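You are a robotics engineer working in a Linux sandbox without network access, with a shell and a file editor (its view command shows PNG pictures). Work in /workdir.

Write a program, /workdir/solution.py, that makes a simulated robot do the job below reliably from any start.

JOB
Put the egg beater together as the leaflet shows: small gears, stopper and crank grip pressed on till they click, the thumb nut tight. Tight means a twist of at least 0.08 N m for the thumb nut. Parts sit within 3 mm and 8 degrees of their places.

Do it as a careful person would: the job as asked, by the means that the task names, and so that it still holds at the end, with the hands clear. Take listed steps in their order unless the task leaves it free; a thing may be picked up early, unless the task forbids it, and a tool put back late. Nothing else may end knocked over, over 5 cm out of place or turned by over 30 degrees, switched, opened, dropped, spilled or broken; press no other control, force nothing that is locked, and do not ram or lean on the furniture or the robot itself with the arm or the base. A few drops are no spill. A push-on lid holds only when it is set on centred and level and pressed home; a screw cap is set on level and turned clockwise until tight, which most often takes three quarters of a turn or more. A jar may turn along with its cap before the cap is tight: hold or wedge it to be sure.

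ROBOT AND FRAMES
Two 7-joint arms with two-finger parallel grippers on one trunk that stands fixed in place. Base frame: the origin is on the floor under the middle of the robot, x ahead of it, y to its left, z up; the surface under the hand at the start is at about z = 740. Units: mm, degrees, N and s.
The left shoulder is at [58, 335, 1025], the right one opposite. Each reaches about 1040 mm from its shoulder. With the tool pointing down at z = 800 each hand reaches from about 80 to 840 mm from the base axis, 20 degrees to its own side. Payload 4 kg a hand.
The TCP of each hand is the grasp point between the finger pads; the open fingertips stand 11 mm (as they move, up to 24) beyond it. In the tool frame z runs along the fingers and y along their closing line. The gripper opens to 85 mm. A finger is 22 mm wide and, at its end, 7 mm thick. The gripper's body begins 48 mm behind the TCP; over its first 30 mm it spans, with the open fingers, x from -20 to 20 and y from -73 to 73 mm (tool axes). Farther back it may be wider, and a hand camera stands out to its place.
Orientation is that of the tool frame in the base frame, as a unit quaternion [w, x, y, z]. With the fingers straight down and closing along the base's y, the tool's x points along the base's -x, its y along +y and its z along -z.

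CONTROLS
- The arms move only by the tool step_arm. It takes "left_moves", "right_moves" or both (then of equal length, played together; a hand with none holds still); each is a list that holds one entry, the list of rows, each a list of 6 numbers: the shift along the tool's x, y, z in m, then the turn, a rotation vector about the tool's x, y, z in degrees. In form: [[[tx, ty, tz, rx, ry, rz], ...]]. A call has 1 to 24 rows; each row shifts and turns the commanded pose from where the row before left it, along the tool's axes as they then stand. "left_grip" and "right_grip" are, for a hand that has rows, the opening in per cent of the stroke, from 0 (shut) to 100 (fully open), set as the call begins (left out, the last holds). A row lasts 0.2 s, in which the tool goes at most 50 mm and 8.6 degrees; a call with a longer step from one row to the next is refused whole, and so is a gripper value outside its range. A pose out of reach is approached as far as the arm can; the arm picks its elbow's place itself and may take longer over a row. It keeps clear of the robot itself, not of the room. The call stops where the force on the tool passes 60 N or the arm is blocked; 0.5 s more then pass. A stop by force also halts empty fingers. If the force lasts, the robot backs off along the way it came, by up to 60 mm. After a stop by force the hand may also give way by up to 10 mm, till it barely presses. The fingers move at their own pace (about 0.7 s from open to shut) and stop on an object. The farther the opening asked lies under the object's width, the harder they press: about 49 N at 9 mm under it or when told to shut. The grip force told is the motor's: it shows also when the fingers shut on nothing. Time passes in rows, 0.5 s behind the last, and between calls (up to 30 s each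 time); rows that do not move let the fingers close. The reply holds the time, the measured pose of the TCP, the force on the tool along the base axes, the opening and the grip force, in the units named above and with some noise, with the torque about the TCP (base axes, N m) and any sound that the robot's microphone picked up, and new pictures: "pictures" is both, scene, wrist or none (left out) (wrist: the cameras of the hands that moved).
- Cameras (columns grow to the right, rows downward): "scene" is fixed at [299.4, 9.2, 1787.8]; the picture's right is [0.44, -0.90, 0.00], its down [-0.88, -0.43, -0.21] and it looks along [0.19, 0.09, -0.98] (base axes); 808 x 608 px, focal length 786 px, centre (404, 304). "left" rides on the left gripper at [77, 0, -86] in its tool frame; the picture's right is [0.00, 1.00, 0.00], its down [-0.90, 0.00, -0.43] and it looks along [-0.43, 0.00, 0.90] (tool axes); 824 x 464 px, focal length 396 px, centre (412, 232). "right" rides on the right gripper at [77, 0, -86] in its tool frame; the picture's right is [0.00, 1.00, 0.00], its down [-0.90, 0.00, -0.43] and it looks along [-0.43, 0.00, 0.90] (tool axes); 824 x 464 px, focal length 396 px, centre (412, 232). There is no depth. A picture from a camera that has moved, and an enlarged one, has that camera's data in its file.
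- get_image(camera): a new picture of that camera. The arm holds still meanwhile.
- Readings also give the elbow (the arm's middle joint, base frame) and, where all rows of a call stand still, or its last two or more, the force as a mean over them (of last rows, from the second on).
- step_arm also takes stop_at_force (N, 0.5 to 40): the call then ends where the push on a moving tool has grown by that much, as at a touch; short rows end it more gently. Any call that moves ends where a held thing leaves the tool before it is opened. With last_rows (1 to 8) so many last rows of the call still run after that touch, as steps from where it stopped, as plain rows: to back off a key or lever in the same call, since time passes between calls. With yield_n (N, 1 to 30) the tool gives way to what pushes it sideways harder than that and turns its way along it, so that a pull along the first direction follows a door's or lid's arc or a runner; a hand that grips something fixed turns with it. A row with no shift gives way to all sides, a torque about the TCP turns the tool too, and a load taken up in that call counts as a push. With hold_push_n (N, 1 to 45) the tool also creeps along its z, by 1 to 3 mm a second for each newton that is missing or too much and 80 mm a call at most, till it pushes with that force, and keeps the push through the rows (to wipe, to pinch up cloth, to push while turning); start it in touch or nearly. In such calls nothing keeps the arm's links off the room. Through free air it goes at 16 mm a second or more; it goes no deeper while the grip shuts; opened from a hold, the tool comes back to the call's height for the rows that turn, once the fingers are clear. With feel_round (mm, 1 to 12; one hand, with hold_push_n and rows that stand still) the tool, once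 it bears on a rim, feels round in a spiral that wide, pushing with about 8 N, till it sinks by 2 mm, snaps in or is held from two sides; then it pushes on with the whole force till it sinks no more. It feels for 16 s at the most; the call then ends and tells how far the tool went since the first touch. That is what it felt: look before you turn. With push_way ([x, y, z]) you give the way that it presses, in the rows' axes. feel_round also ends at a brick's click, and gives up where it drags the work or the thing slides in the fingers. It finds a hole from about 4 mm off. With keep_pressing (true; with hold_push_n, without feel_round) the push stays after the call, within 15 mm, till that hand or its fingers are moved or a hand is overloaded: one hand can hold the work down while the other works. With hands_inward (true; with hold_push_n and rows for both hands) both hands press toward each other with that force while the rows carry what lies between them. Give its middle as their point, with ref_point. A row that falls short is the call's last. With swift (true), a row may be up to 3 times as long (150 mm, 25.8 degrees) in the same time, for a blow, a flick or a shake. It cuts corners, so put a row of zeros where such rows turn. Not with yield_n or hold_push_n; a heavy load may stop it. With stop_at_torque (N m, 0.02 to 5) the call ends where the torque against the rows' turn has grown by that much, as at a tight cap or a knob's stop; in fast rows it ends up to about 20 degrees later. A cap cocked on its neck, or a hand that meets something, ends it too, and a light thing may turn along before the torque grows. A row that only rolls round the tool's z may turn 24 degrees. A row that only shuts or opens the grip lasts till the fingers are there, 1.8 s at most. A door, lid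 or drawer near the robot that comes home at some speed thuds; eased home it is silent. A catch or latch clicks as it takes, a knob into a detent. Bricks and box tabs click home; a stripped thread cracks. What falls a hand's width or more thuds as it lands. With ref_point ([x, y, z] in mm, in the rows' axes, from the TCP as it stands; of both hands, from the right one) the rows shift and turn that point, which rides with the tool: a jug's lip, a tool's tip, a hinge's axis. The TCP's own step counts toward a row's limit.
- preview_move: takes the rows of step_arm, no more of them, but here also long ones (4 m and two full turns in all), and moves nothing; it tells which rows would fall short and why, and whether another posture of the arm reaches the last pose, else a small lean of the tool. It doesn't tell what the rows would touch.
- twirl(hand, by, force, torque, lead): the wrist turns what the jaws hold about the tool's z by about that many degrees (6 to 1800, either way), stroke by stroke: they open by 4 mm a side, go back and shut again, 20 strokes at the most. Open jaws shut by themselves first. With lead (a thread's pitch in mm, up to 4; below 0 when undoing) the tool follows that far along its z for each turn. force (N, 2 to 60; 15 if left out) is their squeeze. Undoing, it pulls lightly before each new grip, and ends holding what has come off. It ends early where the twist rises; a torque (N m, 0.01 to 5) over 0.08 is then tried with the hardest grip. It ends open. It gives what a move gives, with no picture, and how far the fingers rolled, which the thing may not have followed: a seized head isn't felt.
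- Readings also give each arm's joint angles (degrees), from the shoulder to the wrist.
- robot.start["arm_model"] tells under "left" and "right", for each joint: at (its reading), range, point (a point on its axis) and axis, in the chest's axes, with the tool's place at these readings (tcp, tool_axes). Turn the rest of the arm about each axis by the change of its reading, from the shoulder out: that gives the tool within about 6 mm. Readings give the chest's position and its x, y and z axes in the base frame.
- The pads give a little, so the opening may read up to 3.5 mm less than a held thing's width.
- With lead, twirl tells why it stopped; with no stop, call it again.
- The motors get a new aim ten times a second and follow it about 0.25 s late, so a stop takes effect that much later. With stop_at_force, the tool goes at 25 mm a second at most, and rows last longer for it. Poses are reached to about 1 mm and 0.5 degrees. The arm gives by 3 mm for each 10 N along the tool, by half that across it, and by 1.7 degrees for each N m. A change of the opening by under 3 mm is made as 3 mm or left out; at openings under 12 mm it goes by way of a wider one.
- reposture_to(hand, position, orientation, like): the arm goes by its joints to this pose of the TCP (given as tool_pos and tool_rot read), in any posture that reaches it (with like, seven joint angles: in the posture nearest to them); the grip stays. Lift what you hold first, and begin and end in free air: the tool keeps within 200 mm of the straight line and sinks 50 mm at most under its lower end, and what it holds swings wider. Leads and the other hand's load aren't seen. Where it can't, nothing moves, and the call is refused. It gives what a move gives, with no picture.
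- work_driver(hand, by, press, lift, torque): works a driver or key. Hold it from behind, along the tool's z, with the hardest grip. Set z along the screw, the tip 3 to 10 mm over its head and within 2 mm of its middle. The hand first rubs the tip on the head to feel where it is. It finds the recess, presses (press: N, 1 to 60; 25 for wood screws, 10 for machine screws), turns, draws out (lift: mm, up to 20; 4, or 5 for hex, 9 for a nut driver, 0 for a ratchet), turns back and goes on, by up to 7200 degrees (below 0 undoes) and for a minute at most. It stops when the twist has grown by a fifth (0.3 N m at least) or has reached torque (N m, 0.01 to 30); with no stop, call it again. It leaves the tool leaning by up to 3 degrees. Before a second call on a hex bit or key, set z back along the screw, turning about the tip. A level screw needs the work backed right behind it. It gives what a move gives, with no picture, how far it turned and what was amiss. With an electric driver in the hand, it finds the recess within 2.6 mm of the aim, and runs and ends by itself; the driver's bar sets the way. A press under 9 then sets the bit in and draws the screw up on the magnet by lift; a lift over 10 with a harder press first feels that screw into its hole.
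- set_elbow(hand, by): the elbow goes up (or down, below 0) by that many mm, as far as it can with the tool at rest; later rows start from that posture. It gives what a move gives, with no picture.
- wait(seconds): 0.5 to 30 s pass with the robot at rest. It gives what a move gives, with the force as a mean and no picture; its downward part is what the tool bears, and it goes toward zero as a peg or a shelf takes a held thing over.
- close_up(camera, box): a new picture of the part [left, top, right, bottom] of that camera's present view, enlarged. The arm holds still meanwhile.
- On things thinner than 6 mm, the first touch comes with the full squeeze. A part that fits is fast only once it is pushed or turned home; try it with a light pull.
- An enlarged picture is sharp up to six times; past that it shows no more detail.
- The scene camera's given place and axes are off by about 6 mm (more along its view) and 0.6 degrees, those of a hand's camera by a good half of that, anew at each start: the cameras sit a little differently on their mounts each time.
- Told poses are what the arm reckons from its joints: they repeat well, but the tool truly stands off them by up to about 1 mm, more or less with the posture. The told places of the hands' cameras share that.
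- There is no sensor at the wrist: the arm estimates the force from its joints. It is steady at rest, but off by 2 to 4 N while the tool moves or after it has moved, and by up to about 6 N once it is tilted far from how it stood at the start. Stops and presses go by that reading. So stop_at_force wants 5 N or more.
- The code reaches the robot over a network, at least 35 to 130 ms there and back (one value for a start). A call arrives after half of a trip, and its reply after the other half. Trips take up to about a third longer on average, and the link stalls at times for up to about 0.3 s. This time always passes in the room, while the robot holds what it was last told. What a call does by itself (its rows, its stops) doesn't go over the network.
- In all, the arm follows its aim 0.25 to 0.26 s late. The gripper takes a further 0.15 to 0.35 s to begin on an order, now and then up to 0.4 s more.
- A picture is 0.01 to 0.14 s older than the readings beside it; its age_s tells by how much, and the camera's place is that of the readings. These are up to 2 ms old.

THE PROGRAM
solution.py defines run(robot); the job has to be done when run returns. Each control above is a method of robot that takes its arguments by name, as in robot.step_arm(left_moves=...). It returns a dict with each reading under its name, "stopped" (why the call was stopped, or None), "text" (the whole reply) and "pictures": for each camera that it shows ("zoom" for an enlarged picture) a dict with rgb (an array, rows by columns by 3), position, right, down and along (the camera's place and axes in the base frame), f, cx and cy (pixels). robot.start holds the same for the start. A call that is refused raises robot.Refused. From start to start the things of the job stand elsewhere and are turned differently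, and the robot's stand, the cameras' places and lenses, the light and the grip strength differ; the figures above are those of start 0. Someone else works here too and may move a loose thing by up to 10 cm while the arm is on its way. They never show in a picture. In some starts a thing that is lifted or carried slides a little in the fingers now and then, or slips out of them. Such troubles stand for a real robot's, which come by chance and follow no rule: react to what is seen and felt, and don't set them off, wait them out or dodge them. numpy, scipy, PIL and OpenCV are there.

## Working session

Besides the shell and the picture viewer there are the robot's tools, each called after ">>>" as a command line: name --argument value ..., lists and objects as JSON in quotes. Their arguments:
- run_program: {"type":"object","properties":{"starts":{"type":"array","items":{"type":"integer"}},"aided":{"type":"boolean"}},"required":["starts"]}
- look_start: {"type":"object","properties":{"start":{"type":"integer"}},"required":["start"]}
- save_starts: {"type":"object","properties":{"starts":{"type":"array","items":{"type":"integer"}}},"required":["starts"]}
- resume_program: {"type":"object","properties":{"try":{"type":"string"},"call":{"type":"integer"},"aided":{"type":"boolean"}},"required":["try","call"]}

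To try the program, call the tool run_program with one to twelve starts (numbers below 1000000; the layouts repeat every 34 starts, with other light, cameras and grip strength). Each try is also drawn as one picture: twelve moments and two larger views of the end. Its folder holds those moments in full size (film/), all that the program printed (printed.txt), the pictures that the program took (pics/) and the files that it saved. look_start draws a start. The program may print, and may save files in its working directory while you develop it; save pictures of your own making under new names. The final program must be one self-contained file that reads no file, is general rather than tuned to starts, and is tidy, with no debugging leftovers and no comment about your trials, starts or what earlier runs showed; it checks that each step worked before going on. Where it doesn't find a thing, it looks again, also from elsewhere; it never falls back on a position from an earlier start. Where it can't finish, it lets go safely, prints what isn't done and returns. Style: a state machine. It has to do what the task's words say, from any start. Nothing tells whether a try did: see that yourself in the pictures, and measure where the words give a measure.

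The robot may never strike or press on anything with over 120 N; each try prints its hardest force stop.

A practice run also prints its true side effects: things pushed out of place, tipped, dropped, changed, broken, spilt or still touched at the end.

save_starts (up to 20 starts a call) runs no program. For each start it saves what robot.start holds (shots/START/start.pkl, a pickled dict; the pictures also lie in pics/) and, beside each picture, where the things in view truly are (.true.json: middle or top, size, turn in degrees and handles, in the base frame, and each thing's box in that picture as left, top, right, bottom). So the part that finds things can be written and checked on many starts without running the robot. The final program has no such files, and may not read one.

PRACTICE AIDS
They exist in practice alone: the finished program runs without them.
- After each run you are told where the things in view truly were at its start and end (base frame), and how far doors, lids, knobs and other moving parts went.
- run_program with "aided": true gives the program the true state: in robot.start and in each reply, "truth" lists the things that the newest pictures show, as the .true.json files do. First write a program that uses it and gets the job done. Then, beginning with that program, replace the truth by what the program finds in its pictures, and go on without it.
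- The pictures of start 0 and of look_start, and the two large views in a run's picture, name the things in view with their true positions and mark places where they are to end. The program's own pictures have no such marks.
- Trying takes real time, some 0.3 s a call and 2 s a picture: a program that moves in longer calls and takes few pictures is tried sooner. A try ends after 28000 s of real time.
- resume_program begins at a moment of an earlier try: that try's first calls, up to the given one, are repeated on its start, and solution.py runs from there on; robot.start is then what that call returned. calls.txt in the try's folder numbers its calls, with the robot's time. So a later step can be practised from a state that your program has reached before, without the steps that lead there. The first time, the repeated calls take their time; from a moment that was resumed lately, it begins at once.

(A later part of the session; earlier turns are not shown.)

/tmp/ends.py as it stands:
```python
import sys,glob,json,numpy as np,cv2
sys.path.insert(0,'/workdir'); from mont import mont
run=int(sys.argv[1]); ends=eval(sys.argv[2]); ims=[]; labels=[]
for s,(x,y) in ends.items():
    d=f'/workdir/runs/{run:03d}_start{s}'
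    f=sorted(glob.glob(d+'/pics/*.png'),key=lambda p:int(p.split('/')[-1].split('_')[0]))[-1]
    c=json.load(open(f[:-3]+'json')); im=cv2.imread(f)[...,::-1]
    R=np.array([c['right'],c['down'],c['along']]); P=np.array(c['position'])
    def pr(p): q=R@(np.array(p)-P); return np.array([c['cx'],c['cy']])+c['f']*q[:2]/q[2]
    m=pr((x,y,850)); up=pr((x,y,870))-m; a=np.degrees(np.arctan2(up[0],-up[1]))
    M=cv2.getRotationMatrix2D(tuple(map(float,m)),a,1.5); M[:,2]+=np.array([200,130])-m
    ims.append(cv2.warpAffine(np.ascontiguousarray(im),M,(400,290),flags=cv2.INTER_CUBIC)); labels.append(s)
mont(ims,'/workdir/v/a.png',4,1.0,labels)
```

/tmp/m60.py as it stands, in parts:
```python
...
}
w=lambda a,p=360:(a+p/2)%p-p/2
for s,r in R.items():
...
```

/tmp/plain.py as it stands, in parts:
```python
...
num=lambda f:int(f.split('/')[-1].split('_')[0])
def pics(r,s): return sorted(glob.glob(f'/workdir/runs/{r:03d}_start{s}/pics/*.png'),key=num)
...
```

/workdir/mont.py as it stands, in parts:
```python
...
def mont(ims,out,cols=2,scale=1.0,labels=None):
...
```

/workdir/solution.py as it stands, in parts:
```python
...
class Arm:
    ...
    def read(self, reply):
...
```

>>> run_program --starts '[445,446,447,448,449,450,451,452,453,454]'

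```text
start 445: the program ran to its end; ended at 1617 s after 1089 calls; force stops 0; side effects: none; picture: runs/064_start445/film.png
truly, at the start (base frame, mm): beater tub middle [540.0, -92.0, 788.0], turned -90.0 degrees; gear deck middle [615.0, 192.0, 774.0], turned -81.0 degrees; whisk head middle [475.0, -259.0, 767.0], turned 80.0 degrees; whisk head middle [354.0, -224.0, 767.0], turned -174.0 degrees; crank wheel middle [469.0, 234.0, 764.0], turned 16.0 degrees; steel collar middle [372.0, 82.0, 751.0], turned 147.0 degrees; small gear middle [636.0, -53.0, 754.0], turned -49.0 degrees; small gear middle [494.0, -387.0, 754.0], turned 97.0 degrees; thumb nut middle [351.0, -145.0, 756.0], turned 98.0 degrees; crank grip middle [508.0, 36.0, 758.0], turned 74.0 degrees; filler stopper middle [636.0, -118.0, 757.0], turned -156.0 degrees; whisk stand middle [608.0, -328.0, 782.0], turned -90.0 degrees; red napkin middle [556.0, -572.0, 756.0], its own corners [[517.0, -600.0, 741.0], [461.0, -535.0, 741.0], [537.0, -476.0, 750.0], [666.0, -662.0, 741.0]], 27% lying open; egg beater board middle [510.0, -92.0, 744.0], turned -90.0 degrees
truly, at the end (base frame, mm): beater tub middle [477.0, -87.0, 788.0], turned -95.0 degrees; gear deck middle [477.0, -87.0, 848.0], turned 85.0 degrees; whisk head middle [473.0, -131.0, 810.0], turned -152.0 degrees; whisk head middle [480.0, -43.0, 810.0], turned 67.0 degrees; crank wheel middle [478.0, -70.0, 854.0], turned 85.0 degrees; steel collar middle [477.0, -88.0, 860.0], turned -93.0 degrees; small gear middle [480.0, -43.0, 843.0], turned 49.0 degrees; small gear middle [473.0, -131.0, 843.0], turned -171.0 degrees; thumb nut middle [477.0, -87.0, 873.0], turned 179.0 degrees; crank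 grip middle [482.0, -30.0, 874.0], turned 41.0 degrees; filler stopper middle [523.0, -22.0, 837.0], turned 33.0 degrees; red napkin middle [556.0, -572.0, 756.0], its own corners [[517.0, -600.0, 741.0], [461.0, -535.0, 741.0], [537.0, -476.0, 750.0], [666.0, -662.0, 741.0]], 27% lying open; egg carrier middle [575.0, 575.0, 770.0], turned -90.0 degrees; egg bread half middle [380.0, -765.0, 748.0], turned -86.0 degrees; egg bread half middle [468.0, -765.0, 748.0], turned -93.0 degrees; whisk stand middle [609.0, -328.0, 782.0], turned -90.0 degrees
Setback at 'deck on the tub': the deck does not go into its place.
The egg beater is put together.

start 446: the program ran to its end; ended at 1672 s after 1130 calls; force stops 0; side effects: none; picture: runs/064_start446/film.png
truly, at the start (base frame, mm): beater tub middle [609.0, -35.0, 788.0], turned -57.0 degrees; gear deck middle [594.0, 334.0, 774.0], turned -86.0 degrees; whisk head middle [475.0, -305.0, 767.0], turned -77.0 degrees; whisk head middle [856.0, -353.0, 776.0], turned 128.0 degrees; crank wheel middle [420.0, 296.0, 764.0], turned 11.0 degrees; steel collar middle [732.0, 45.0, 751.0], turned -95.0 degrees; small gear middle [436.0, -27.0, 754.0], turned 75.0 degrees; small gear middle [454.0, -89.0, 754.0], turned 102.0 degrees; thumb nut middle [478.0, 79.0, 756.0], turned -16.0 degrees; crank grip middle [433.0, -159.0, 758.0], turned 115.0 degrees; filler stopper middle [752.0, -43.0, 752.0], turned 89.0 degrees; whisk stand middle [663.0, -253.0, 782.0], turned -91.0 degrees; egg beater board middle [568.0, -16.0, 744.0], turned -91.0 degrees; red napkin middle [606.0, -522.0, 756.0], its own corners [[567.0, -550.0, 741.0], [511.0, -484.0, 741.0], [587.0, -426.0, 750.0],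 [716.0, -612.0, 741.0]], 27% lying open
truly, at the end (base frame, mm): beater tub middle [560.0, -73.0, 788.0], turned -54.0 degrees; gear deck middle [559.0, -73.0, 848.0], turned -55.0 degrees; whisk head middle [585.0, -108.0, 810.0], turned 151.0 degrees; whisk head middle [533.0, -36.0, 810.0], turned 92.0 degrees; crank wheel middle [570.0, -87.0, 854.0], turned -54.0 degrees; steel collar middle [559.0, -72.0, 860.0], turned -102.0 degrees; small gear middle [533.0, -36.0, 843.0], turned -11.0 degrees; small gear middle [585.0, -108.0, 843.0], turned 52.0 degrees; thumb nut middle [559.0, -73.0, 873.0], turned -77.0 degrees; crank grip middle [593.0, -119.0, 874.0], turned -127.0 degrees; filler stopper middle [567.0, -152.0, 837.0], turned 167.0 degrees; egg bread half middle [430.0, -715.0, 748.0], turned -86.0 degrees; red napkin middle [606.0, -522.0, 756.0], its own corners [[567.0, -550.0, 741.0], [511.0, -484.0, 741.0], [587.0, -426.0, 750.0], [716.0, -612.0, 741.0]], 27% lying open; egg bread half middle [518.0, -715.0, 748.0], turned -93.0 degrees; egg bread half middle [606.0, -715.0, 748.0], turned -88.0 degrees
Setback at 'deck on the tub': the tub is not where it was.
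Setback at 'second whisk in its hole': the left arm was stopped in row 5 (left hand): the held thing left the tool; the commanded pose is now the measured one.
The egg beater is put together.

start 447: the program ran to its end; ended at 2018 s after 1249 calls; force stops 0; side effects: none; picture: runs/064_start447/film.png
truly, at the start (base frame, mm): beater tub middle [454.0, 125.0, 788.0], turned -178.0 degrees; gear deck middle [589.0, 398.0, 774.0], turned -121.0 degrees; whisk head middle [610.0, -249.0, 786.0], turned -113.0 degrees; whisk head middle [508.0, -176.0, 767.0], turned -75.0 degrees; crank wheel middle [310.0, 202.0, 761.0], turned -98.0 degrees; steel collar middle [494.0, 263.0, 751.0], turned -122.0 degrees; small gear middle [573.0, -23.0, 754.0], turned 141.0 degrees; small gear middle [621.0, 141.0, 754.0], turned -106.0 degrees; thumb nut middle [450.0, -68.0, 756.0], turned -87.0 degrees; crank grip middle [635.0, -9.0, 758.0], turned 107.0 degrees; filler stopper middle [676.0, -70.0, 752.0], turned 89.0 degrees; whisk stand middle [589.0, -137.0, 782.0], turned -91.0 degrees; egg beater board middle [493.0, 100.0, 744.0], turned -91.0 degrees
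truly, at the end (base frame, mm): beater tub middle [460.0, 122.0, 788.0], turned -180.0 degrees; gear deck middle [459.0, 123.0, 848.0], turned 0.0 degrees; whisk head middle [415.0, 122.0, 810.0], turned 150.0 degrees; whisk head middle [504.0, 122.0, 810.0], turned 10.0 degrees; crank wheel middle [477.0, 122.0, 854.0], turned -1.0 degrees; steel collar middle [459.0, 123.0, 860.0], turned -43.0 degrees; small gear middle [415.0, 122.0, 843.0], turned -105.0 degrees; small gear middle [504.0, 122.0, 843.0], turned -102.0 degrees; thumb nut middle [459.0, 123.0, 873.0], turned -85.0 degrees; crank grip middle [517.0, 122.0, 874.0], turned -173.0 degrees; filler stopper middle [528.0, 82.0, 837.0], turned -112.0 degrees; egg bread half middle [380.0, -665.0, 748.0], turned -86.0 degrees; red napkin middle [556.0, -472.0, 756.0], its own corners [[517.0, -500.0, 741.0], [461.0, -435.0, 741.0], [537.0, -376.0, 750.0], [666.0, -562.0, 741.0]], 27% lying open; egg bread half middle [468.0, -665.0, 748.0], turned -93.0 degrees; egg bread half middle [556.0, -665.0, 748.0], turned -88.0 degrees; egg carrier middle [575.0, 675.0, 770.0], turned -90.0 degrees
Setback at 'stopper pressed in': the right arm was stopped in row 5 (right hand): the arm was blocked (upper arm on something outside); the commanded pose is now the measured one.
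The egg beater is put together.

start 448: the program ran to its end; ended at 1979 s after 1267 calls; force stops 0; side effects: none; picture: runs/064_start448/film.png
truly, at the start (base frame, mm): beater tub middle [526.0, -33.0, 788.0], turned 87.0 degrees; gear deck middle [580.0, 270.0, 774.0], turned -94.0 degrees; whisk head middle [637.0, -91.0, 767.0], turned -35.0 degrees; whisk head middle [723.0, -301.0, 759.0], turned 61.0 degrees; crank wheel middle [564.0, 116.0, 764.0], turned -160.0 degrees; steel collar middle [658.0, 35.0, 751.0], turned 33.0 degrees; small gear middle [353.0, -48.0, 754.0], turned -72.0 degrees; small gear middle [656.0, -123.0, 754.0], turned 99.0 degrees; thumb nut middle [341.0, 21.0, 754.0], turned 11.0 degrees; crank grip middle [450.0, 155.0, 758.0], turned 89.0 degrees; filler stopper middle [452.0, -173.0, 757.0], turned 60.0 degrees; whisk stand middle [609.0, -288.0, 782.0], turned -92.0 degrees; egg beater board middle [516.0, -50.0, 744.0], turned -92.0 degrees
truly, at the end (base frame, mm): beater tub middle [534.0, -23.0, 788.0], turned 80.0 degrees; gear deck middle [534.0, -23.0, 848.0], turned -101.0 degrees; whisk head middle [526.0, -66.0, 810.0], turned 106.0 degrees; whisk head middle [541.0, 20.0, 810.0], turned -84.0 degrees; crank wheel middle [531.0, -41.0, 854.0], turned -100.0 degrees; steel collar middle [534.0, -23.0, 860.0], turned 88.0 degrees; small gear middle [541.0, 20.0, 843.0], turned -175.0 degrees; small gear middle [526.0, -66.0, 843.0], turned 4.0 degrees; thumb nut middle [534.0, -23.0, 873.0], turned -93.0 degrees; crank grip middle [524.0, -80.0, 874.0], turned 162.0 degrees; filler stopper middle [482.0, -83.0, 837.0], turned 59.0 degrees; red napkin middle [556.0, -572.0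, 756.0], its own corners [[517.0, -600.0, 741.0], [461.0, -535.0, 741.0], [537.0, -476.0, 750.0], [666.0, -662.0, 741.0]], 27% lying open; egg carrier middle [575.0, 575.0, 770.0], turned -90.0 degrees; egg bread half middle [380.0, -765.0, 748.0], turned -86.0 degrees; egg bread half middle [468.0, -765.0, 748.0], turned -93.0 degrees; whisk stand middle [610.0, -287.0, 782.0], turned -92.0 degrees
Setback at 'second whisk in its hole': the left arm fell short.
Setback at 'stopper pressed in': the stopper is not where it was.
The egg beater is put together.

start 449: the program ran to its end; ended at 1568 s after 1004 calls; force stops 0; side effects: none; picture: runs/064_start449/film.png
truly, at the start (base frame, mm): beater tub middle [580.0, -1.0, 788.0], turned -92.0 degrees; gear deck middle [673.0, 294.0, 774.0], turned -108.0 degrees; whisk head middle [791.0, 88.0, 759.0], turned -148.0 degrees; whisk head middle [749.0, -130.0, 763.0], turned 76.0 degrees; crank wheel middle [510.0, 307.0, 764.0], turned -157.0 degrees; steel collar middle [388.0, 146.0, 751.0], turned -159.0 degrees; small gear middle [499.0, 67.0, 754.0], turned -89.0 degrees; small gear middle [596.0, -352.0, 754.0], turned -117.0 degrees; thumb nut middle [399.0, -165.0, 756.0], turned -71.0 degrees; crank grip middle [490.0, -128.0, 758.0], turned 158.0 degrees; filler stopper middle [454.0, -305.0, 757.0], turned -2.0 degrees; whisk stand middle [641.0, -239.0, 782.0], turned -92.0 degrees; egg beater board middle [550.0, 0.0, 744.0], turned -92.0 degrees
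truly, at the end (base frame, mm): beater tub middle [585.0, -4.0, 788.0], turned -93.0 degrees; gear deck middle [585.0, -3.0, 848.0], turned -93.0 degrees; whisk head middle [587.0, 41.0, 810.0], turned -105.0 degrees; whisk head middle [583.0, -47.0, 810.0], turned 33.0 degrees; crank wheel middle [585.0, -21.0, 854.0], turned -93.0 degrees; steel collar middle [585.0, -2.0, 860.0], turned -11.0 degrees; small gear middle [583.0, -47.0, 843.0], turned -139.0 degrees; small gear middle [587.0, 41.0, 843.0], turned 72.0 degrees; thumb nut middle [585.0, -3.0, 873.0], turned -165.0 degrees; crank grip middle [583.0, -60.0, 874.0], turned 169.0 degrees; filler stopper middle [542.0, -70.0, 837.0], turned -1.0 degrees; red napkin middle [606.0, -572.0, 756.0], its own corners [[567.0, -600.0, 741.0], [511.0, -535.0, 741.0], [587.0, -476.0, 750.0], [716.0, -662.0, 741.0]], 27% lying open; egg bread half middle [430.0, -765.0, 748.0], turned -86.0 degrees; egg carrier middle [625.0, 575.0, 770.0], turned -90.0 degrees; egg bread half middle [518.0, -765.0, 748.0], turned -93.0 degrees
The egg beater is put together.

start 450: the program ran to its end; ended at 1372 s after 911 calls; force stops 0; side effects: none; picture: runs/064_start450/film.png
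truly, at the start (base frame, mm): beater tub middle [606.0, 165.0, 788.0], turned 165.0 degrees; gear deck middle [601.0, 375.0, 774.0], turned 8.0 degrees; whisk head middle [428.0, -55.0, 767.0], turned 43.0 degrees; whisk head middle [465.0, -179.0, 767.0], turned 66.0 degrees; crank wheel middle [392.0, 311.0, 764.0], turned -18.0 degrees; steel collar middle [473.0, 167.0, 751.0], turned -115.0 degrees; small gear middle [353.0, -228.0, 754.0], turned -36.0 degrees; small gear middle [624.0, 35.0, 754.0], turned -126.0 degrees; thumb nut middle [665.0, -16.0, 756.0], turned -85.0 degrees; crank grip middle [575.0, -69.0, 758.0], turned 175.0 degrees; filler stopper middle [541.0, -127.0, 757.0], turned 81.0 degrees; whisk stand middle [609.0, -187.0, 782.0], turned -90.0 degrees; egg beater board middle [509.0, 49.0, 744.0], turned -90.0 degrees; egg carrier middle [575.0, 625.0, 770.0], turned -90.0 degrees
truly, at the end (base frame, mm): beater tub middle [610.0, 162.0, 788.0], turned 164.0 degrees; gear deck middle [610.0, 161.0, 848.0], turned 163.0 degrees; whisk head middle [568.0, 174.0, 810.0], turned 150.0 degrees; whisk head middle [652.0, 148.0, 810.0], turned -160.0 degrees; crank wheel middle [594.0, 166.0, 854.0], turned 164.0 degrees; steel collar middle [611.0, 161.0, 860.0], turned 104.0 degrees; small gear middle [652.0, 148.0, 843.0], turned 117.0 degrees; small gear middle [568.0, 174.0, 843.0], turned -29.0 degrees; thumb nut middle [610.0, 161.0, 873.0], turned -76.0 degrees; crank grip middle [555.0, 177.0, 874.0], turned 64.0 degrees; filler stopper middle [556.0, 220.0, 837.0], turned -175.0 degrees; red napkin middle [556.0, -522.0, 756.0], its own corners [[517.0, -550.0, 741.0], [461.0, -485.0, 741.0], [537.0, -426.0, 750.0], [666.0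, -612.0, 741.0]], 27% lying open; egg bread half middle [380.0, -715.0, 748.0], turned -86.0 degrees; egg bread half middle [468.0, -715.0, 748.0], turned -93.0 degrees; egg carrier middle [575.0, 625.0, 770.0], turned -90.0 degrees; egg bread half middle [556.0, -715.0, 748.0], turned -88.0 degrees
The egg beater is put together.

start 451: the program ran to its end; ended at 1710 s after 1163 calls; force stops 0; side effects: none; picture: runs/064_start451/film.png
truly, at the start (base frame, mm): beater tub middle [525.0, 30.0, 788.0], turned -21.0 degrees; gear deck middle [604.0, 349.0, 774.0], turned -174.0 degrees; whisk head middle [708.0, -51.0, 761.0], turned 115.0 degrees; whisk head middle [506.0, -253.0, 767.0], turned -135.0 degrees; crank wheel middle [376.0, 309.0, 764.0], turned 68.0 degrees; steel collar middle [592.0, 240.0, 751.0], turned 138.0 degrees; small gear middle [400.0, -132.0, 754.0], turned -85.0 degrees; small gear middle [391.0, 83.0, 754.0], turned -49.0 degrees; thumb nut middle [322.0, -112.0, 752.0], turned 93.0 degrees; crank grip middle [544.0, -199.0, 758.0], turned -108.0 degrees; filler stopper middle [377.0, -63.0, 757.0], turned -30.0 degrees; whisk stand middle [608.0, -172.0, 782.0], turned -88.0 degrees; egg beater board middle [501.0, 60.0, 744.0], turned -88.0 degrees
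truly, at the end (base frame, mm): beater tub middle [530.0, 29.0, 788.0], turned -22.0 degrees; gear deck middle [531.0, 29.0, 848.0], turned 158.0 degrees; whisk head middle [489.0, 45.0, 810.0], turned 85.0 degrees; whisk head middle [572.0, 13.0, 810.0], turned 31.0 degrees; crank wheel middle [514.0, 35.0, 854.0], turned 158.0 degrees; steel collar middle [531.0, 29.0, 860.0], turned 143.0 degrees; small gear middle [572.0, 13.0, 843.0], turned 85.0 degrees; small gear middle [489.0, 45.0, 843.0], turned -36.0 degrees; thumb nut middle [531.0, 29.0, 873.0], turned -111.0 degrees; crank grip middle [478.0, 51.0, 874.0], turned -173.0 degrees; filler stopper middle [482.0, 92.0, 837.0], turned -146.0 degrees; red napkin middle [556.0, -522.0, 756.0], its own corners [[517.0, -550.0, 741.0], [461.0, -485.0, 741.0], [537.0, -426.0, 750.0], [666.0, -612.0, 741.0]], 27% lying open; egg bread half middle [380.0, -715.0, 748.0], turned -86.0 degrees; egg bread half middle [468.0, -715.0, 748.0], turned -93.0 degrees; egg carrier middle [575.0, 625.0, 770.0], turned -90.0 degrees
The egg beater is put together.

start 452: the program ran to its end; ended at 1534 s after 1019 calls; force stops 0; side effects: none; picture: runs/064_start452/film.png
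truly, at the start (base frame, mm): beater tub middle [425.0, -56.0, 788.0], turned -74.0 degrees; gear deck middle [562.0, 289.0, 774.0], turned -171.0 degrees; whisk head middle [516.0, -235.0, 785.0], turned -143.0 degrees; whisk head middle [564.0, 142.0, 767.0], turned -131.0 degrees; crank wheel middle [472.0, 124.0, 764.0], turned -9.0 degrees; steel collar middle [332.0, 259.0, 751.0], turned 46.0 degrees; small gear middle [625.0, 40.0, 754.0], turned -111.0 degrees; small gear middle [621.0, -192.0, 754.0], turned -13.0 degrees; thumb nut middle [400.0, 285.0, 756.0], turned 55.0 degrees; crank grip middle [275.0, 163.0, 754.0], turned -151.0 degrees; filler stopper middle [291.0, -16.0, 757.0], turned 58.0 degrees; whisk stand middle [554.0, -123.0, 782.0], turned -91.0 degrees; egg beater board middle [459.0, 113.0, 744.0], turned -91.0 degrees; red napkin middle [506.0, -422.0, 756.0], its own corners [[467.0, -450.0, 741.0], [411.0, -385.0, 741.0], [487.0, -326.0, 750.0], [616.0, -512.0, 741.0]], 27% lying open; egg beater leaflet middle [804.0, 167.0, 873.0], turned -82.0 degrees
truly, at the end (base frame, mm): beater tub middle [425.0, -60.0, 788.0], turned -89.0 degrees; gear deck middle [424.0, -60.0, 848.0], turned 90.0 degrees; whisk head middle [425.0, -105.0, 810.0], turned -124.0 degrees; whisk head middle [425.0, -17.0, 810.0], turned 31.0 degrees; crank wheel middle [424.0, -42.0, 854.0], turned 90.0 degrees; steel collar middle [424.0, -60.0, 860.0], turned 149.0 degrees; small gear middle [425.0, -17.0, 843.0], turned -12.0 degrees; small gear middle [425.0, -105.0, 843.0], turned -74.0 degrees; thumb nut middle [424.0, -60.0, 873.0], turned 139.0 degrees; crank grip middle [424.0, -3.0, 874.0], turned 100.0 degrees; filler stopper middle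 [464.0, 9.0, 837.0], turned -107.0 degrees; egg bread half middle [418.0, -615.0, 748.0], turned -93.0 degrees; egg bread half middle [330.0, -615.0, 748.0], turned -86.0 degrees; red napkin middle [506.0, -422.0, 756.0], its own corners [[467.0, -450.0, 741.0], [411.0, -385.0, 741.0], [487.0, -326.0, 750.0], [616.0, -512.0, 741.0]], 27% lying open; egg bread half middle [506.0, -615.0, 748.0], turned -88.0 degrees; egg carrier middle [525.0, 725.0, 770.0], turned -90.0 degrees
The egg beater is put together.

start 453: the program ran to its end; ended at 1549 s after 1046 calls; force stops 0; side effects: none; picture: runs/064_start453/film.png
truly, at the start (base frame, mm): beater tub middle [746.0, -98.0, 788.0], turned -89.0 degrees; gear deck middle [699.0, 89.0, 774.0], turned 94.0 degrees; whisk head middle [505.0, -246.0, 767.0], turned 114.0 degrees; whisk head middle [578.0, -87.0, 767.0], turned -122.0 degrees; crank wheel middle [526.0, 204.0, 764.0], turned -31.0 degrees; steel collar middle [641.0, -145.0, 751.0], turned 79.0 degrees; small gear middle [744.0, -453.0, 754.0], turned -25.0 degrees; small gear middle [785.0, -338.0, 752.0], turned -169.0 degrees; thumb nut middle [564.0, -344.0, 756.0], turned 21.0 degrees; crank grip middle [551.0, -288.0, 758.0], turned -81.0 degrees; filler stopper middle [416.0, 34.0, 749.0], turned -21.0 degrees; whisk stand middle [709.0, -324.0, 782.0], turned -89.0 degrees; egg beater board middle [605.0, -91.0, 744.0], turned -89.0 degrees
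truly, at the end (base frame, mm): beater tub middle [755.0, -96.0, 788.0], turned -98.0 degrees; gear deck middle [755.0, -95.0, 848.0], turned -98.0 degrees; whisk head middle [762.0, -51.0, 810.0], turned 111.0 degrees; whisk head middle [749.0, -139.0, 810.0], turned 134.0 degrees; crank wheel middle [753.0, -113.0, 854.0], turned -97.0 degrees; steel collar middle [755.0, -95.0, 860.0], turned 86.0 degrees; small gear middle [762.0, -51.0, 843.0], turned 71.0 degrees; small gear middle [749.0, -139.0, 843.0], turned 7.0 degrees; thumb nut middle [755.0, -95.0, 873.0], turned -2.0 degrees; crank grip middle [748.0, -152.0, 874.0], turned -154.0 degrees; filler stopper middle [706.0, -158.0, 837.0], turned 175.0 degrees; red napkin middle [656.0, -622.0, 756.0], its own corners [[617.0, -650.0, 741.0], [561.0, -584.0, 741.0], [637.0, -526.0, 750.0], [766.0, -711.0, 741.0]], 27% lying open; egg bread half middle [480.0, -815.0, 748.0], turned -86.0 degrees
Setback at 'first small gear pressed on': the small gear is not where it was.
Setback at 'first whisk in its hole': no loose whisk with its gear is to be seen.
The egg beater is put together.

start 454: the program ran to its end; ended at 1602 s after 1024 calls; force stops 0; side effects: none; picture: runs/064_start454/film.png
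truly, at the start (base frame, mm): beater tub middle [578.0, -44.0, 788.0], turned -90.0 degrees; gear deck middle [656.0, 147.0, 774.0], turned -4.0 degrees; whisk head middle [749.0, -48.0, 759.0], turned -47.0 degrees; whisk head middle [435.0, -150.0, 767.0], turned 96.0 degrees; crank wheel middle [507.0, 284.0, 764.0], turned 5.0 degrees; steel collar middle [401.0, 207.0, 751.0], turned 156.0 degrees; small gear middle [498.0, -302.0, 754.0], turned -133.0 degrees; small gear middle [495.0, -246.0, 754.0], turned -13.0 degrees; thumb nut middle [367.0, 101.0, 753.0], turned 118.0 degrees; crank grip middle [487.0, -32.0, 758.0], turned 108.0 degrees; filler stopper middle [691.0, -117.0, 757.0], turned 152.0 degrees; whisk stand middle [649.0, -279.0, 782.0], turned -90.0 degrees; egg beater board middle [548.0, -44.0, 744.0], turned -90.0 degrees; egg beater leaflet middle [873.0, 113.0, 873.0], turned -87.0 degrees
truly, at the end (base frame, mm): beater tub middle [582.0, -44.0, 788.0], turned -90.0 degrees; gear deck middle [582.0, -44.0, 848.0], turned -91.0 degrees; whisk head middle [582.0, 0.0, 810.0], turned -170.0 degrees; whisk head middle [583.0, -88.0, 810.0], turned 153.0 degrees; crank wheel middle [583.0, -62.0, 854.0], turned -90.0 degrees; steel collar middle [582.0, -43.0, 860.0], turned 151.0 degrees; small gear middle [582.0, 0.0, 843.0], turned 135.0 degrees; small gear middle [583.0, -88.0, 843.0], turned -106.0 degrees; thumb nut middle [582.0, -44.0, 873.0], turned 26.0 degrees; crank grip middle [583.0, -101.0, 874.0], turned -151.0 degrees; filler stopper middle [541.0, -112.0, 837.0], turned -31.0 degrees; egg bread half middle [430.0, -715.0, 748.0], turned -86.0 degrees; red napkin middle [606.0, -522.0, 756.0], its own corners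 [[567.0, -550.0, 741.0], [511.0, -485.0, 741.0], [587.0, -426.0, 750.0], [716.0, -612.0, 741.0]], 27% lying open; egg bread half middle [518.0, -715.0, 748.0], turned -93.0 degrees; egg carrier middle [625.0, 625.0, 770.0], turned -90.0 degrees; egg bread half middle [606.0, -715.0, 748.0], turned -88.0 degrees
The egg beater is put together.
```

```bash
cd /workdir; grep -c set_elbow runs/064_*/calls.txt
```

```text
runs/064_start445/calls.txt:0
runs/064_start446/calls.txt:0
runs/064_start447/calls.txt:5
runs/064_start448/calls.txt:0
runs/064_start449/calls.txt:1
runs/064_start450/calls.txt:1
runs/064_start451/calls.txt:0
runs/064_start452/calls.txt:0
runs/064_start453/calls.txt:0
runs/064_start454/calls.txt:0
```

```bash
cd /workdir && cmp solution.py v/final_5.py && cmp solution.py runs/064_start454/solution.py && echo "solution.py = the version run in 064"
python3 /tmp/ends.py 64 "{445:(477,-87),446:(559,-73),447:(459,123),448:(534,-23),449:(585,-3),450:(610,161),451:(531,29),452:(424,-60),453:(755,-95),454:(582,-44)}"; python3 - <<'EOF'
src=open('/tmp/m60.py').read(); tail=src[src.index("w=lambda"):]
import numpy as np
def D(t0,tub,deck,wh,wheel,collar,nut,grip,st): return dict(t0=t0,tub=tub,deck=deck,wh=[(*p,810) for p in wh],g=[(*p,843) for p in wh],wheel=wheel,collar=collar,nut=nut,grip=grip,st=st)
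R={
445:D((540,-92,-90),(477,-87,788,-95),(477,-87,848,85),[(473,-131),(480,-43)],(478,-70,854,85),(477,-88,860),(477,-87,873),(482,-30,874),(523,-22,837)),
446:D((609,-35,-57),(560,-73,788,-54),(559,-73,848,-55),[(585,-108),(533,-36)],(570,-87,854,-54),(559,-72,860),(559,-73,873),(593,-119,874),(567,-152,837)),
447:D((454,125,-178),(460,122,788,-180),(459,123,848,0),[(415,122),(504,122)],(477,122,854,-1),(459,123,860),(459,123,873),(517,122,874),(528,82,837)),
448:D((526,-33,87),(534,-23,788,80),(534,-23,848,-101),[(526,-66),(541,20)],(531,-41,854,-100),(534,-23,860),(534,-23,873),(524,-80,874),(482,-83,837)),
449:D((580,-1,-92),(585,-4,788,-93),(585,-3,848,-93),[(587,41),(583,-47)],(585,-21,854,-93),(585,-2,860),(585,-3,873),(583,-60,874),(542,-70,837)),
450:D((606,165,165),(610,162,788,164),(610,161,848,163),[(568,174),(652,148)],(594,166,854,164),(611,161,860),(610,161,873),(555,177,874),(556,220,837)),
451:D((525,30,-21),(530,29,788,-22),(531,29,848,158),[(489,45),(572,13)],(514,35,854,158),(531,29,860),(531,29,873),(478,51,874),(482,92,837)),
452:D((425,-56,-74),(425,-60,788,-89),(424,-60,848,90),[(425,-105),(425,-17)],(424,-42,854,90),(424,-60,860),(424,-60,873),(424,-3,874),(464,9,837)),
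453:D((746,-98,-89),(755,-96,788,-98),(755,-95,848,-98),[(762,-51),(749,-139)],(753,-113,854,-97),(755,-95,860),(755,-95,873),(748,-152,874),(706,-158,837)),
454:D((578,-44,-90),(582,-44,788,-90),(582,-44,848,-91),[(582,0),(583,-88)],(583,-62,854,-90),(582,-43,860),(582,-44,873),(583,-101,874),(541,-112,837)),
}
exec(tail)
exec(open('/tmp/plain.py').read())
def sheet(fs,out,cols=7,w=274):
    mont([np.array(Image.open(f).convert('RGB').resize((w,w*464//824))) for f in fs],out,cols,1.0,[f.split('start')[1][:3]+' '+str(num(f)) for f in fs])
sheet([f for f in pics(64,445) if 150<num(f)<400][:35]+[f for f in pics(64,453) if 370<num(f)<560][:35],'/workdir/v/b1.png')
EOF
grep -n -B1 -A2 set_elbow runs/064_start447/calls.txt | awk -F'[:-]' '{printf "%s|",$2}'; echo; grep -nE "open\(|pickle|np\.load|imwrite|truth|TODO|debug" solution.py
```

```text
solution.py = the version run in 064
445 {'deck': 0.0, 'whisk': 0.9, 'gear': 0.9, 'wheel': 0.7, 'collar': 1.0, 'nut': 0.0, 'grip': 0.8} stopper [ 69. -40. 837.] deck/tub 0.0 crank 0.0 tub moved 63 -5.0
446 {'deck': 1.0, 'whisk': 1.3, 'gear': 1.3, 'wheel': 1.0, 'collar': 1.0, 'nut': 0.0, 'grip': 1.7} stopper [ 69. -39. 837.] deck/tub -1.0 crank 1.0 tub moved 62 3.0
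447 {'deck': 1.4, 'whisk': 1.4, 'gear': 1.4, 'wheel': 1.1, 'collar': 0.0, 'nut': 0.0, 'grip': 1.0} stopper [ 69. -41. 837.] deck/tub 0.0 crank -1.0 tub moved 7 -2.0
448 {'deck': 0.0, 'whisk': 1.4, 'gear': 1.4, 'wheel': 0.9, 'collar': 0.0, 'nut': 0.0, 'grip': 1.1} stopper [ 69. -40. 837.] deck/tub -1.0 crank 1.0 tub moved 13 -7.0
449 {'deck': 1.0, 'whisk': 0.3, 'gear': 0.3, 'wheel': 1.1, 'collar': 1.0, 'nut': 0.0, 'grip': 1.4} stopper [ 69. -39. 837.] deck/tub 0.0 crank 0.0 tub moved 6 -1.0
450 {'deck': 1.0, 'whisk': 0.2, 'gear': 0.2, 'wheel': 0.7, 'collar': 1.0, 'nut': 0.0, 'grip': 1.1} stopper [ 69. -41. 837.] deck/tub -1.0 crank 1.0 tub moved 5 -1.0
451 {'deck': 1.0, 'whisk': 1.3, 'gear': 1.3, 'wheel': 1.0, 'collar': 0.0, 'nut': 0.0, 'grip': 0.8} stopper [ 69. -40. 837.] deck/tub 0.0 crank 0.0 tub moved 5 -1.0
452 {'deck': 1.0, 'whisk': 1.4, 'gear': 1.4, 'wheel': 0.5, 'collar': 0.0, 'nut': 0.0, 'grip': 1.0} stopper [ 69. -40. 837.] deck/tub -1.0 crank 0.0 tub moved 4 -15.0
453 {'deck': 1.0, 'whisk': 1.0, 'gear': 1.0, 'wheel': 0.8, 'collar': 0.0, 'nut': 0.0, 'grip': 1.2} stopper [ 69. -40. 837.] deck/tub 0.0 crank 1.0 tub moved 9 -9.0
454 {'deck': 0.0, 'whisk': 1.8, 'gear': 1.8, 'wheel': 1.4, 'collar': 1.0, 'nut': 0.0, 'grip': 2.2} stopper [ 69. -40. 837.] deck/tub -1.0 crank 1.0 tub moved 4 0.0
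604 938.7 s step_arm|605 939.6 s set_elbow|606 941.2 s step_arm|607 941.4 s preview_move|608 941.5 s preview_move|609 942.4 s set_elbow|610 945.0 s step_arm|611 947.3 s set_elbow|612 949.9 s step_arm|613 952.5 s step_arm||1106 1784.3 s step_arm|1107 1785.2 s set_elbow|1108 1786.0 s step_arm|1109 1786.2 s get_image|1110 1786.7 s preview_move|1111 1787.6 s set_elbow|1112 1790.2 s step_arm|1113 1792.8 s step_arm|
```

View /workdir/v/a.png

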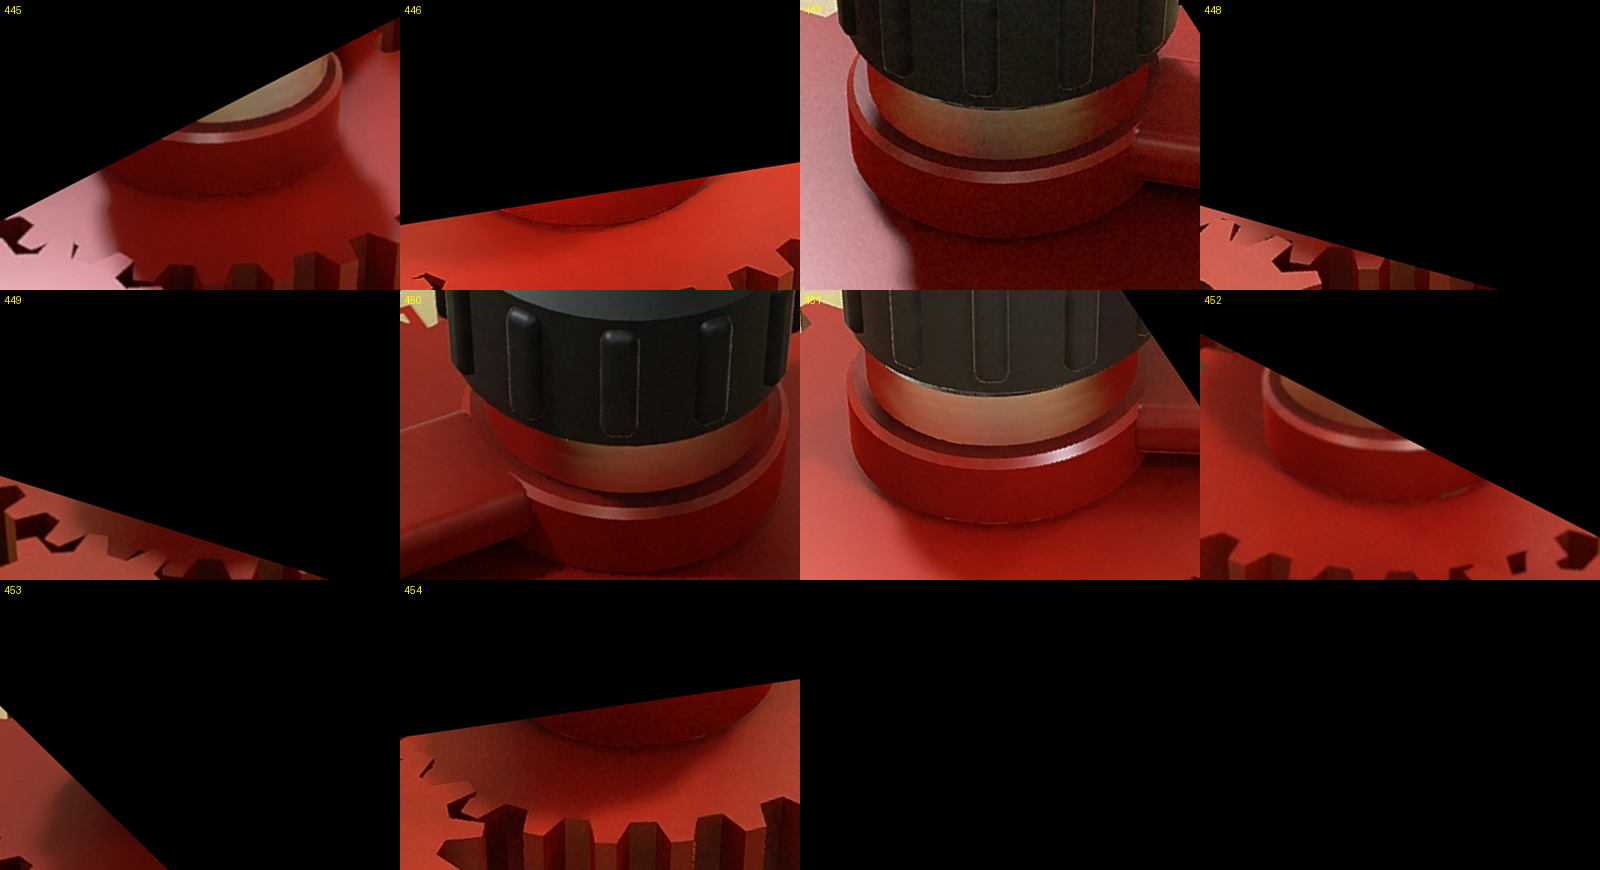

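View /workdir/v/b1.png

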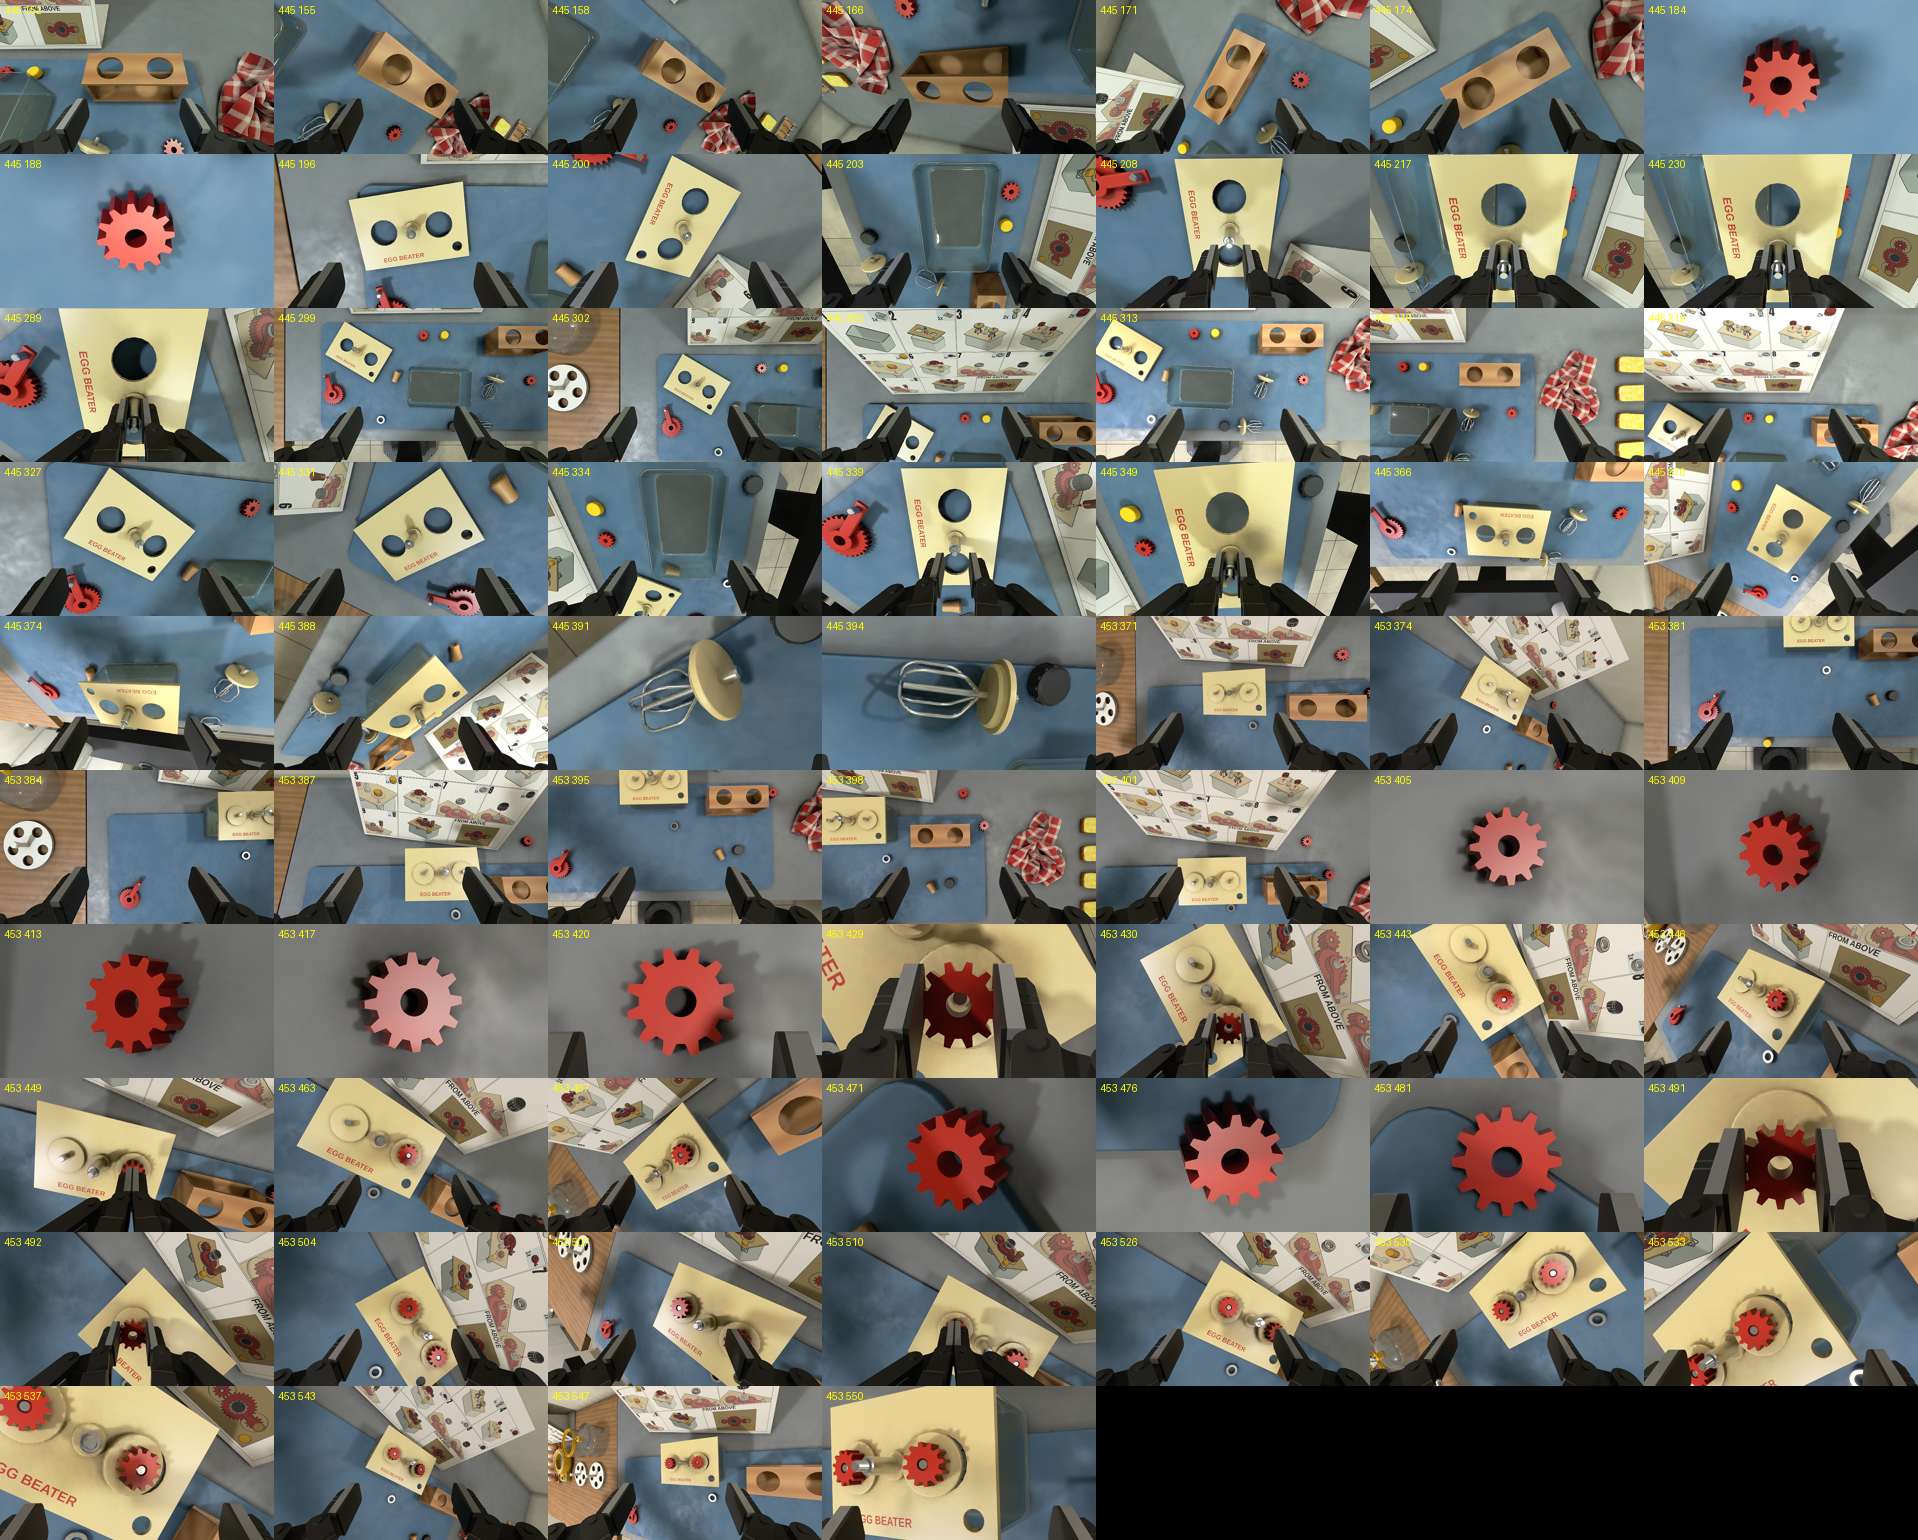

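View /workdir/runs/064_start445/film.png

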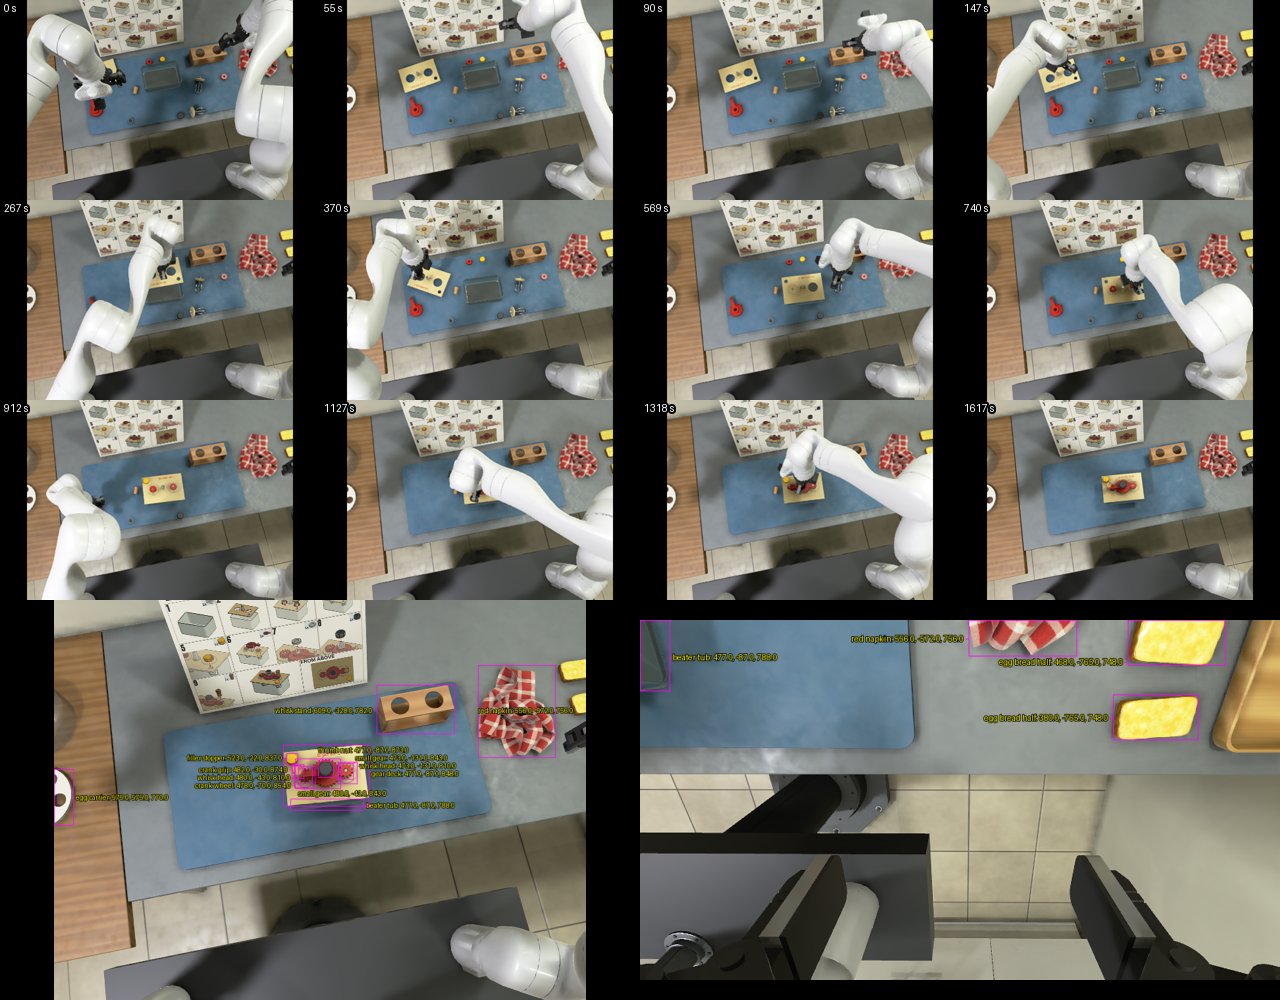

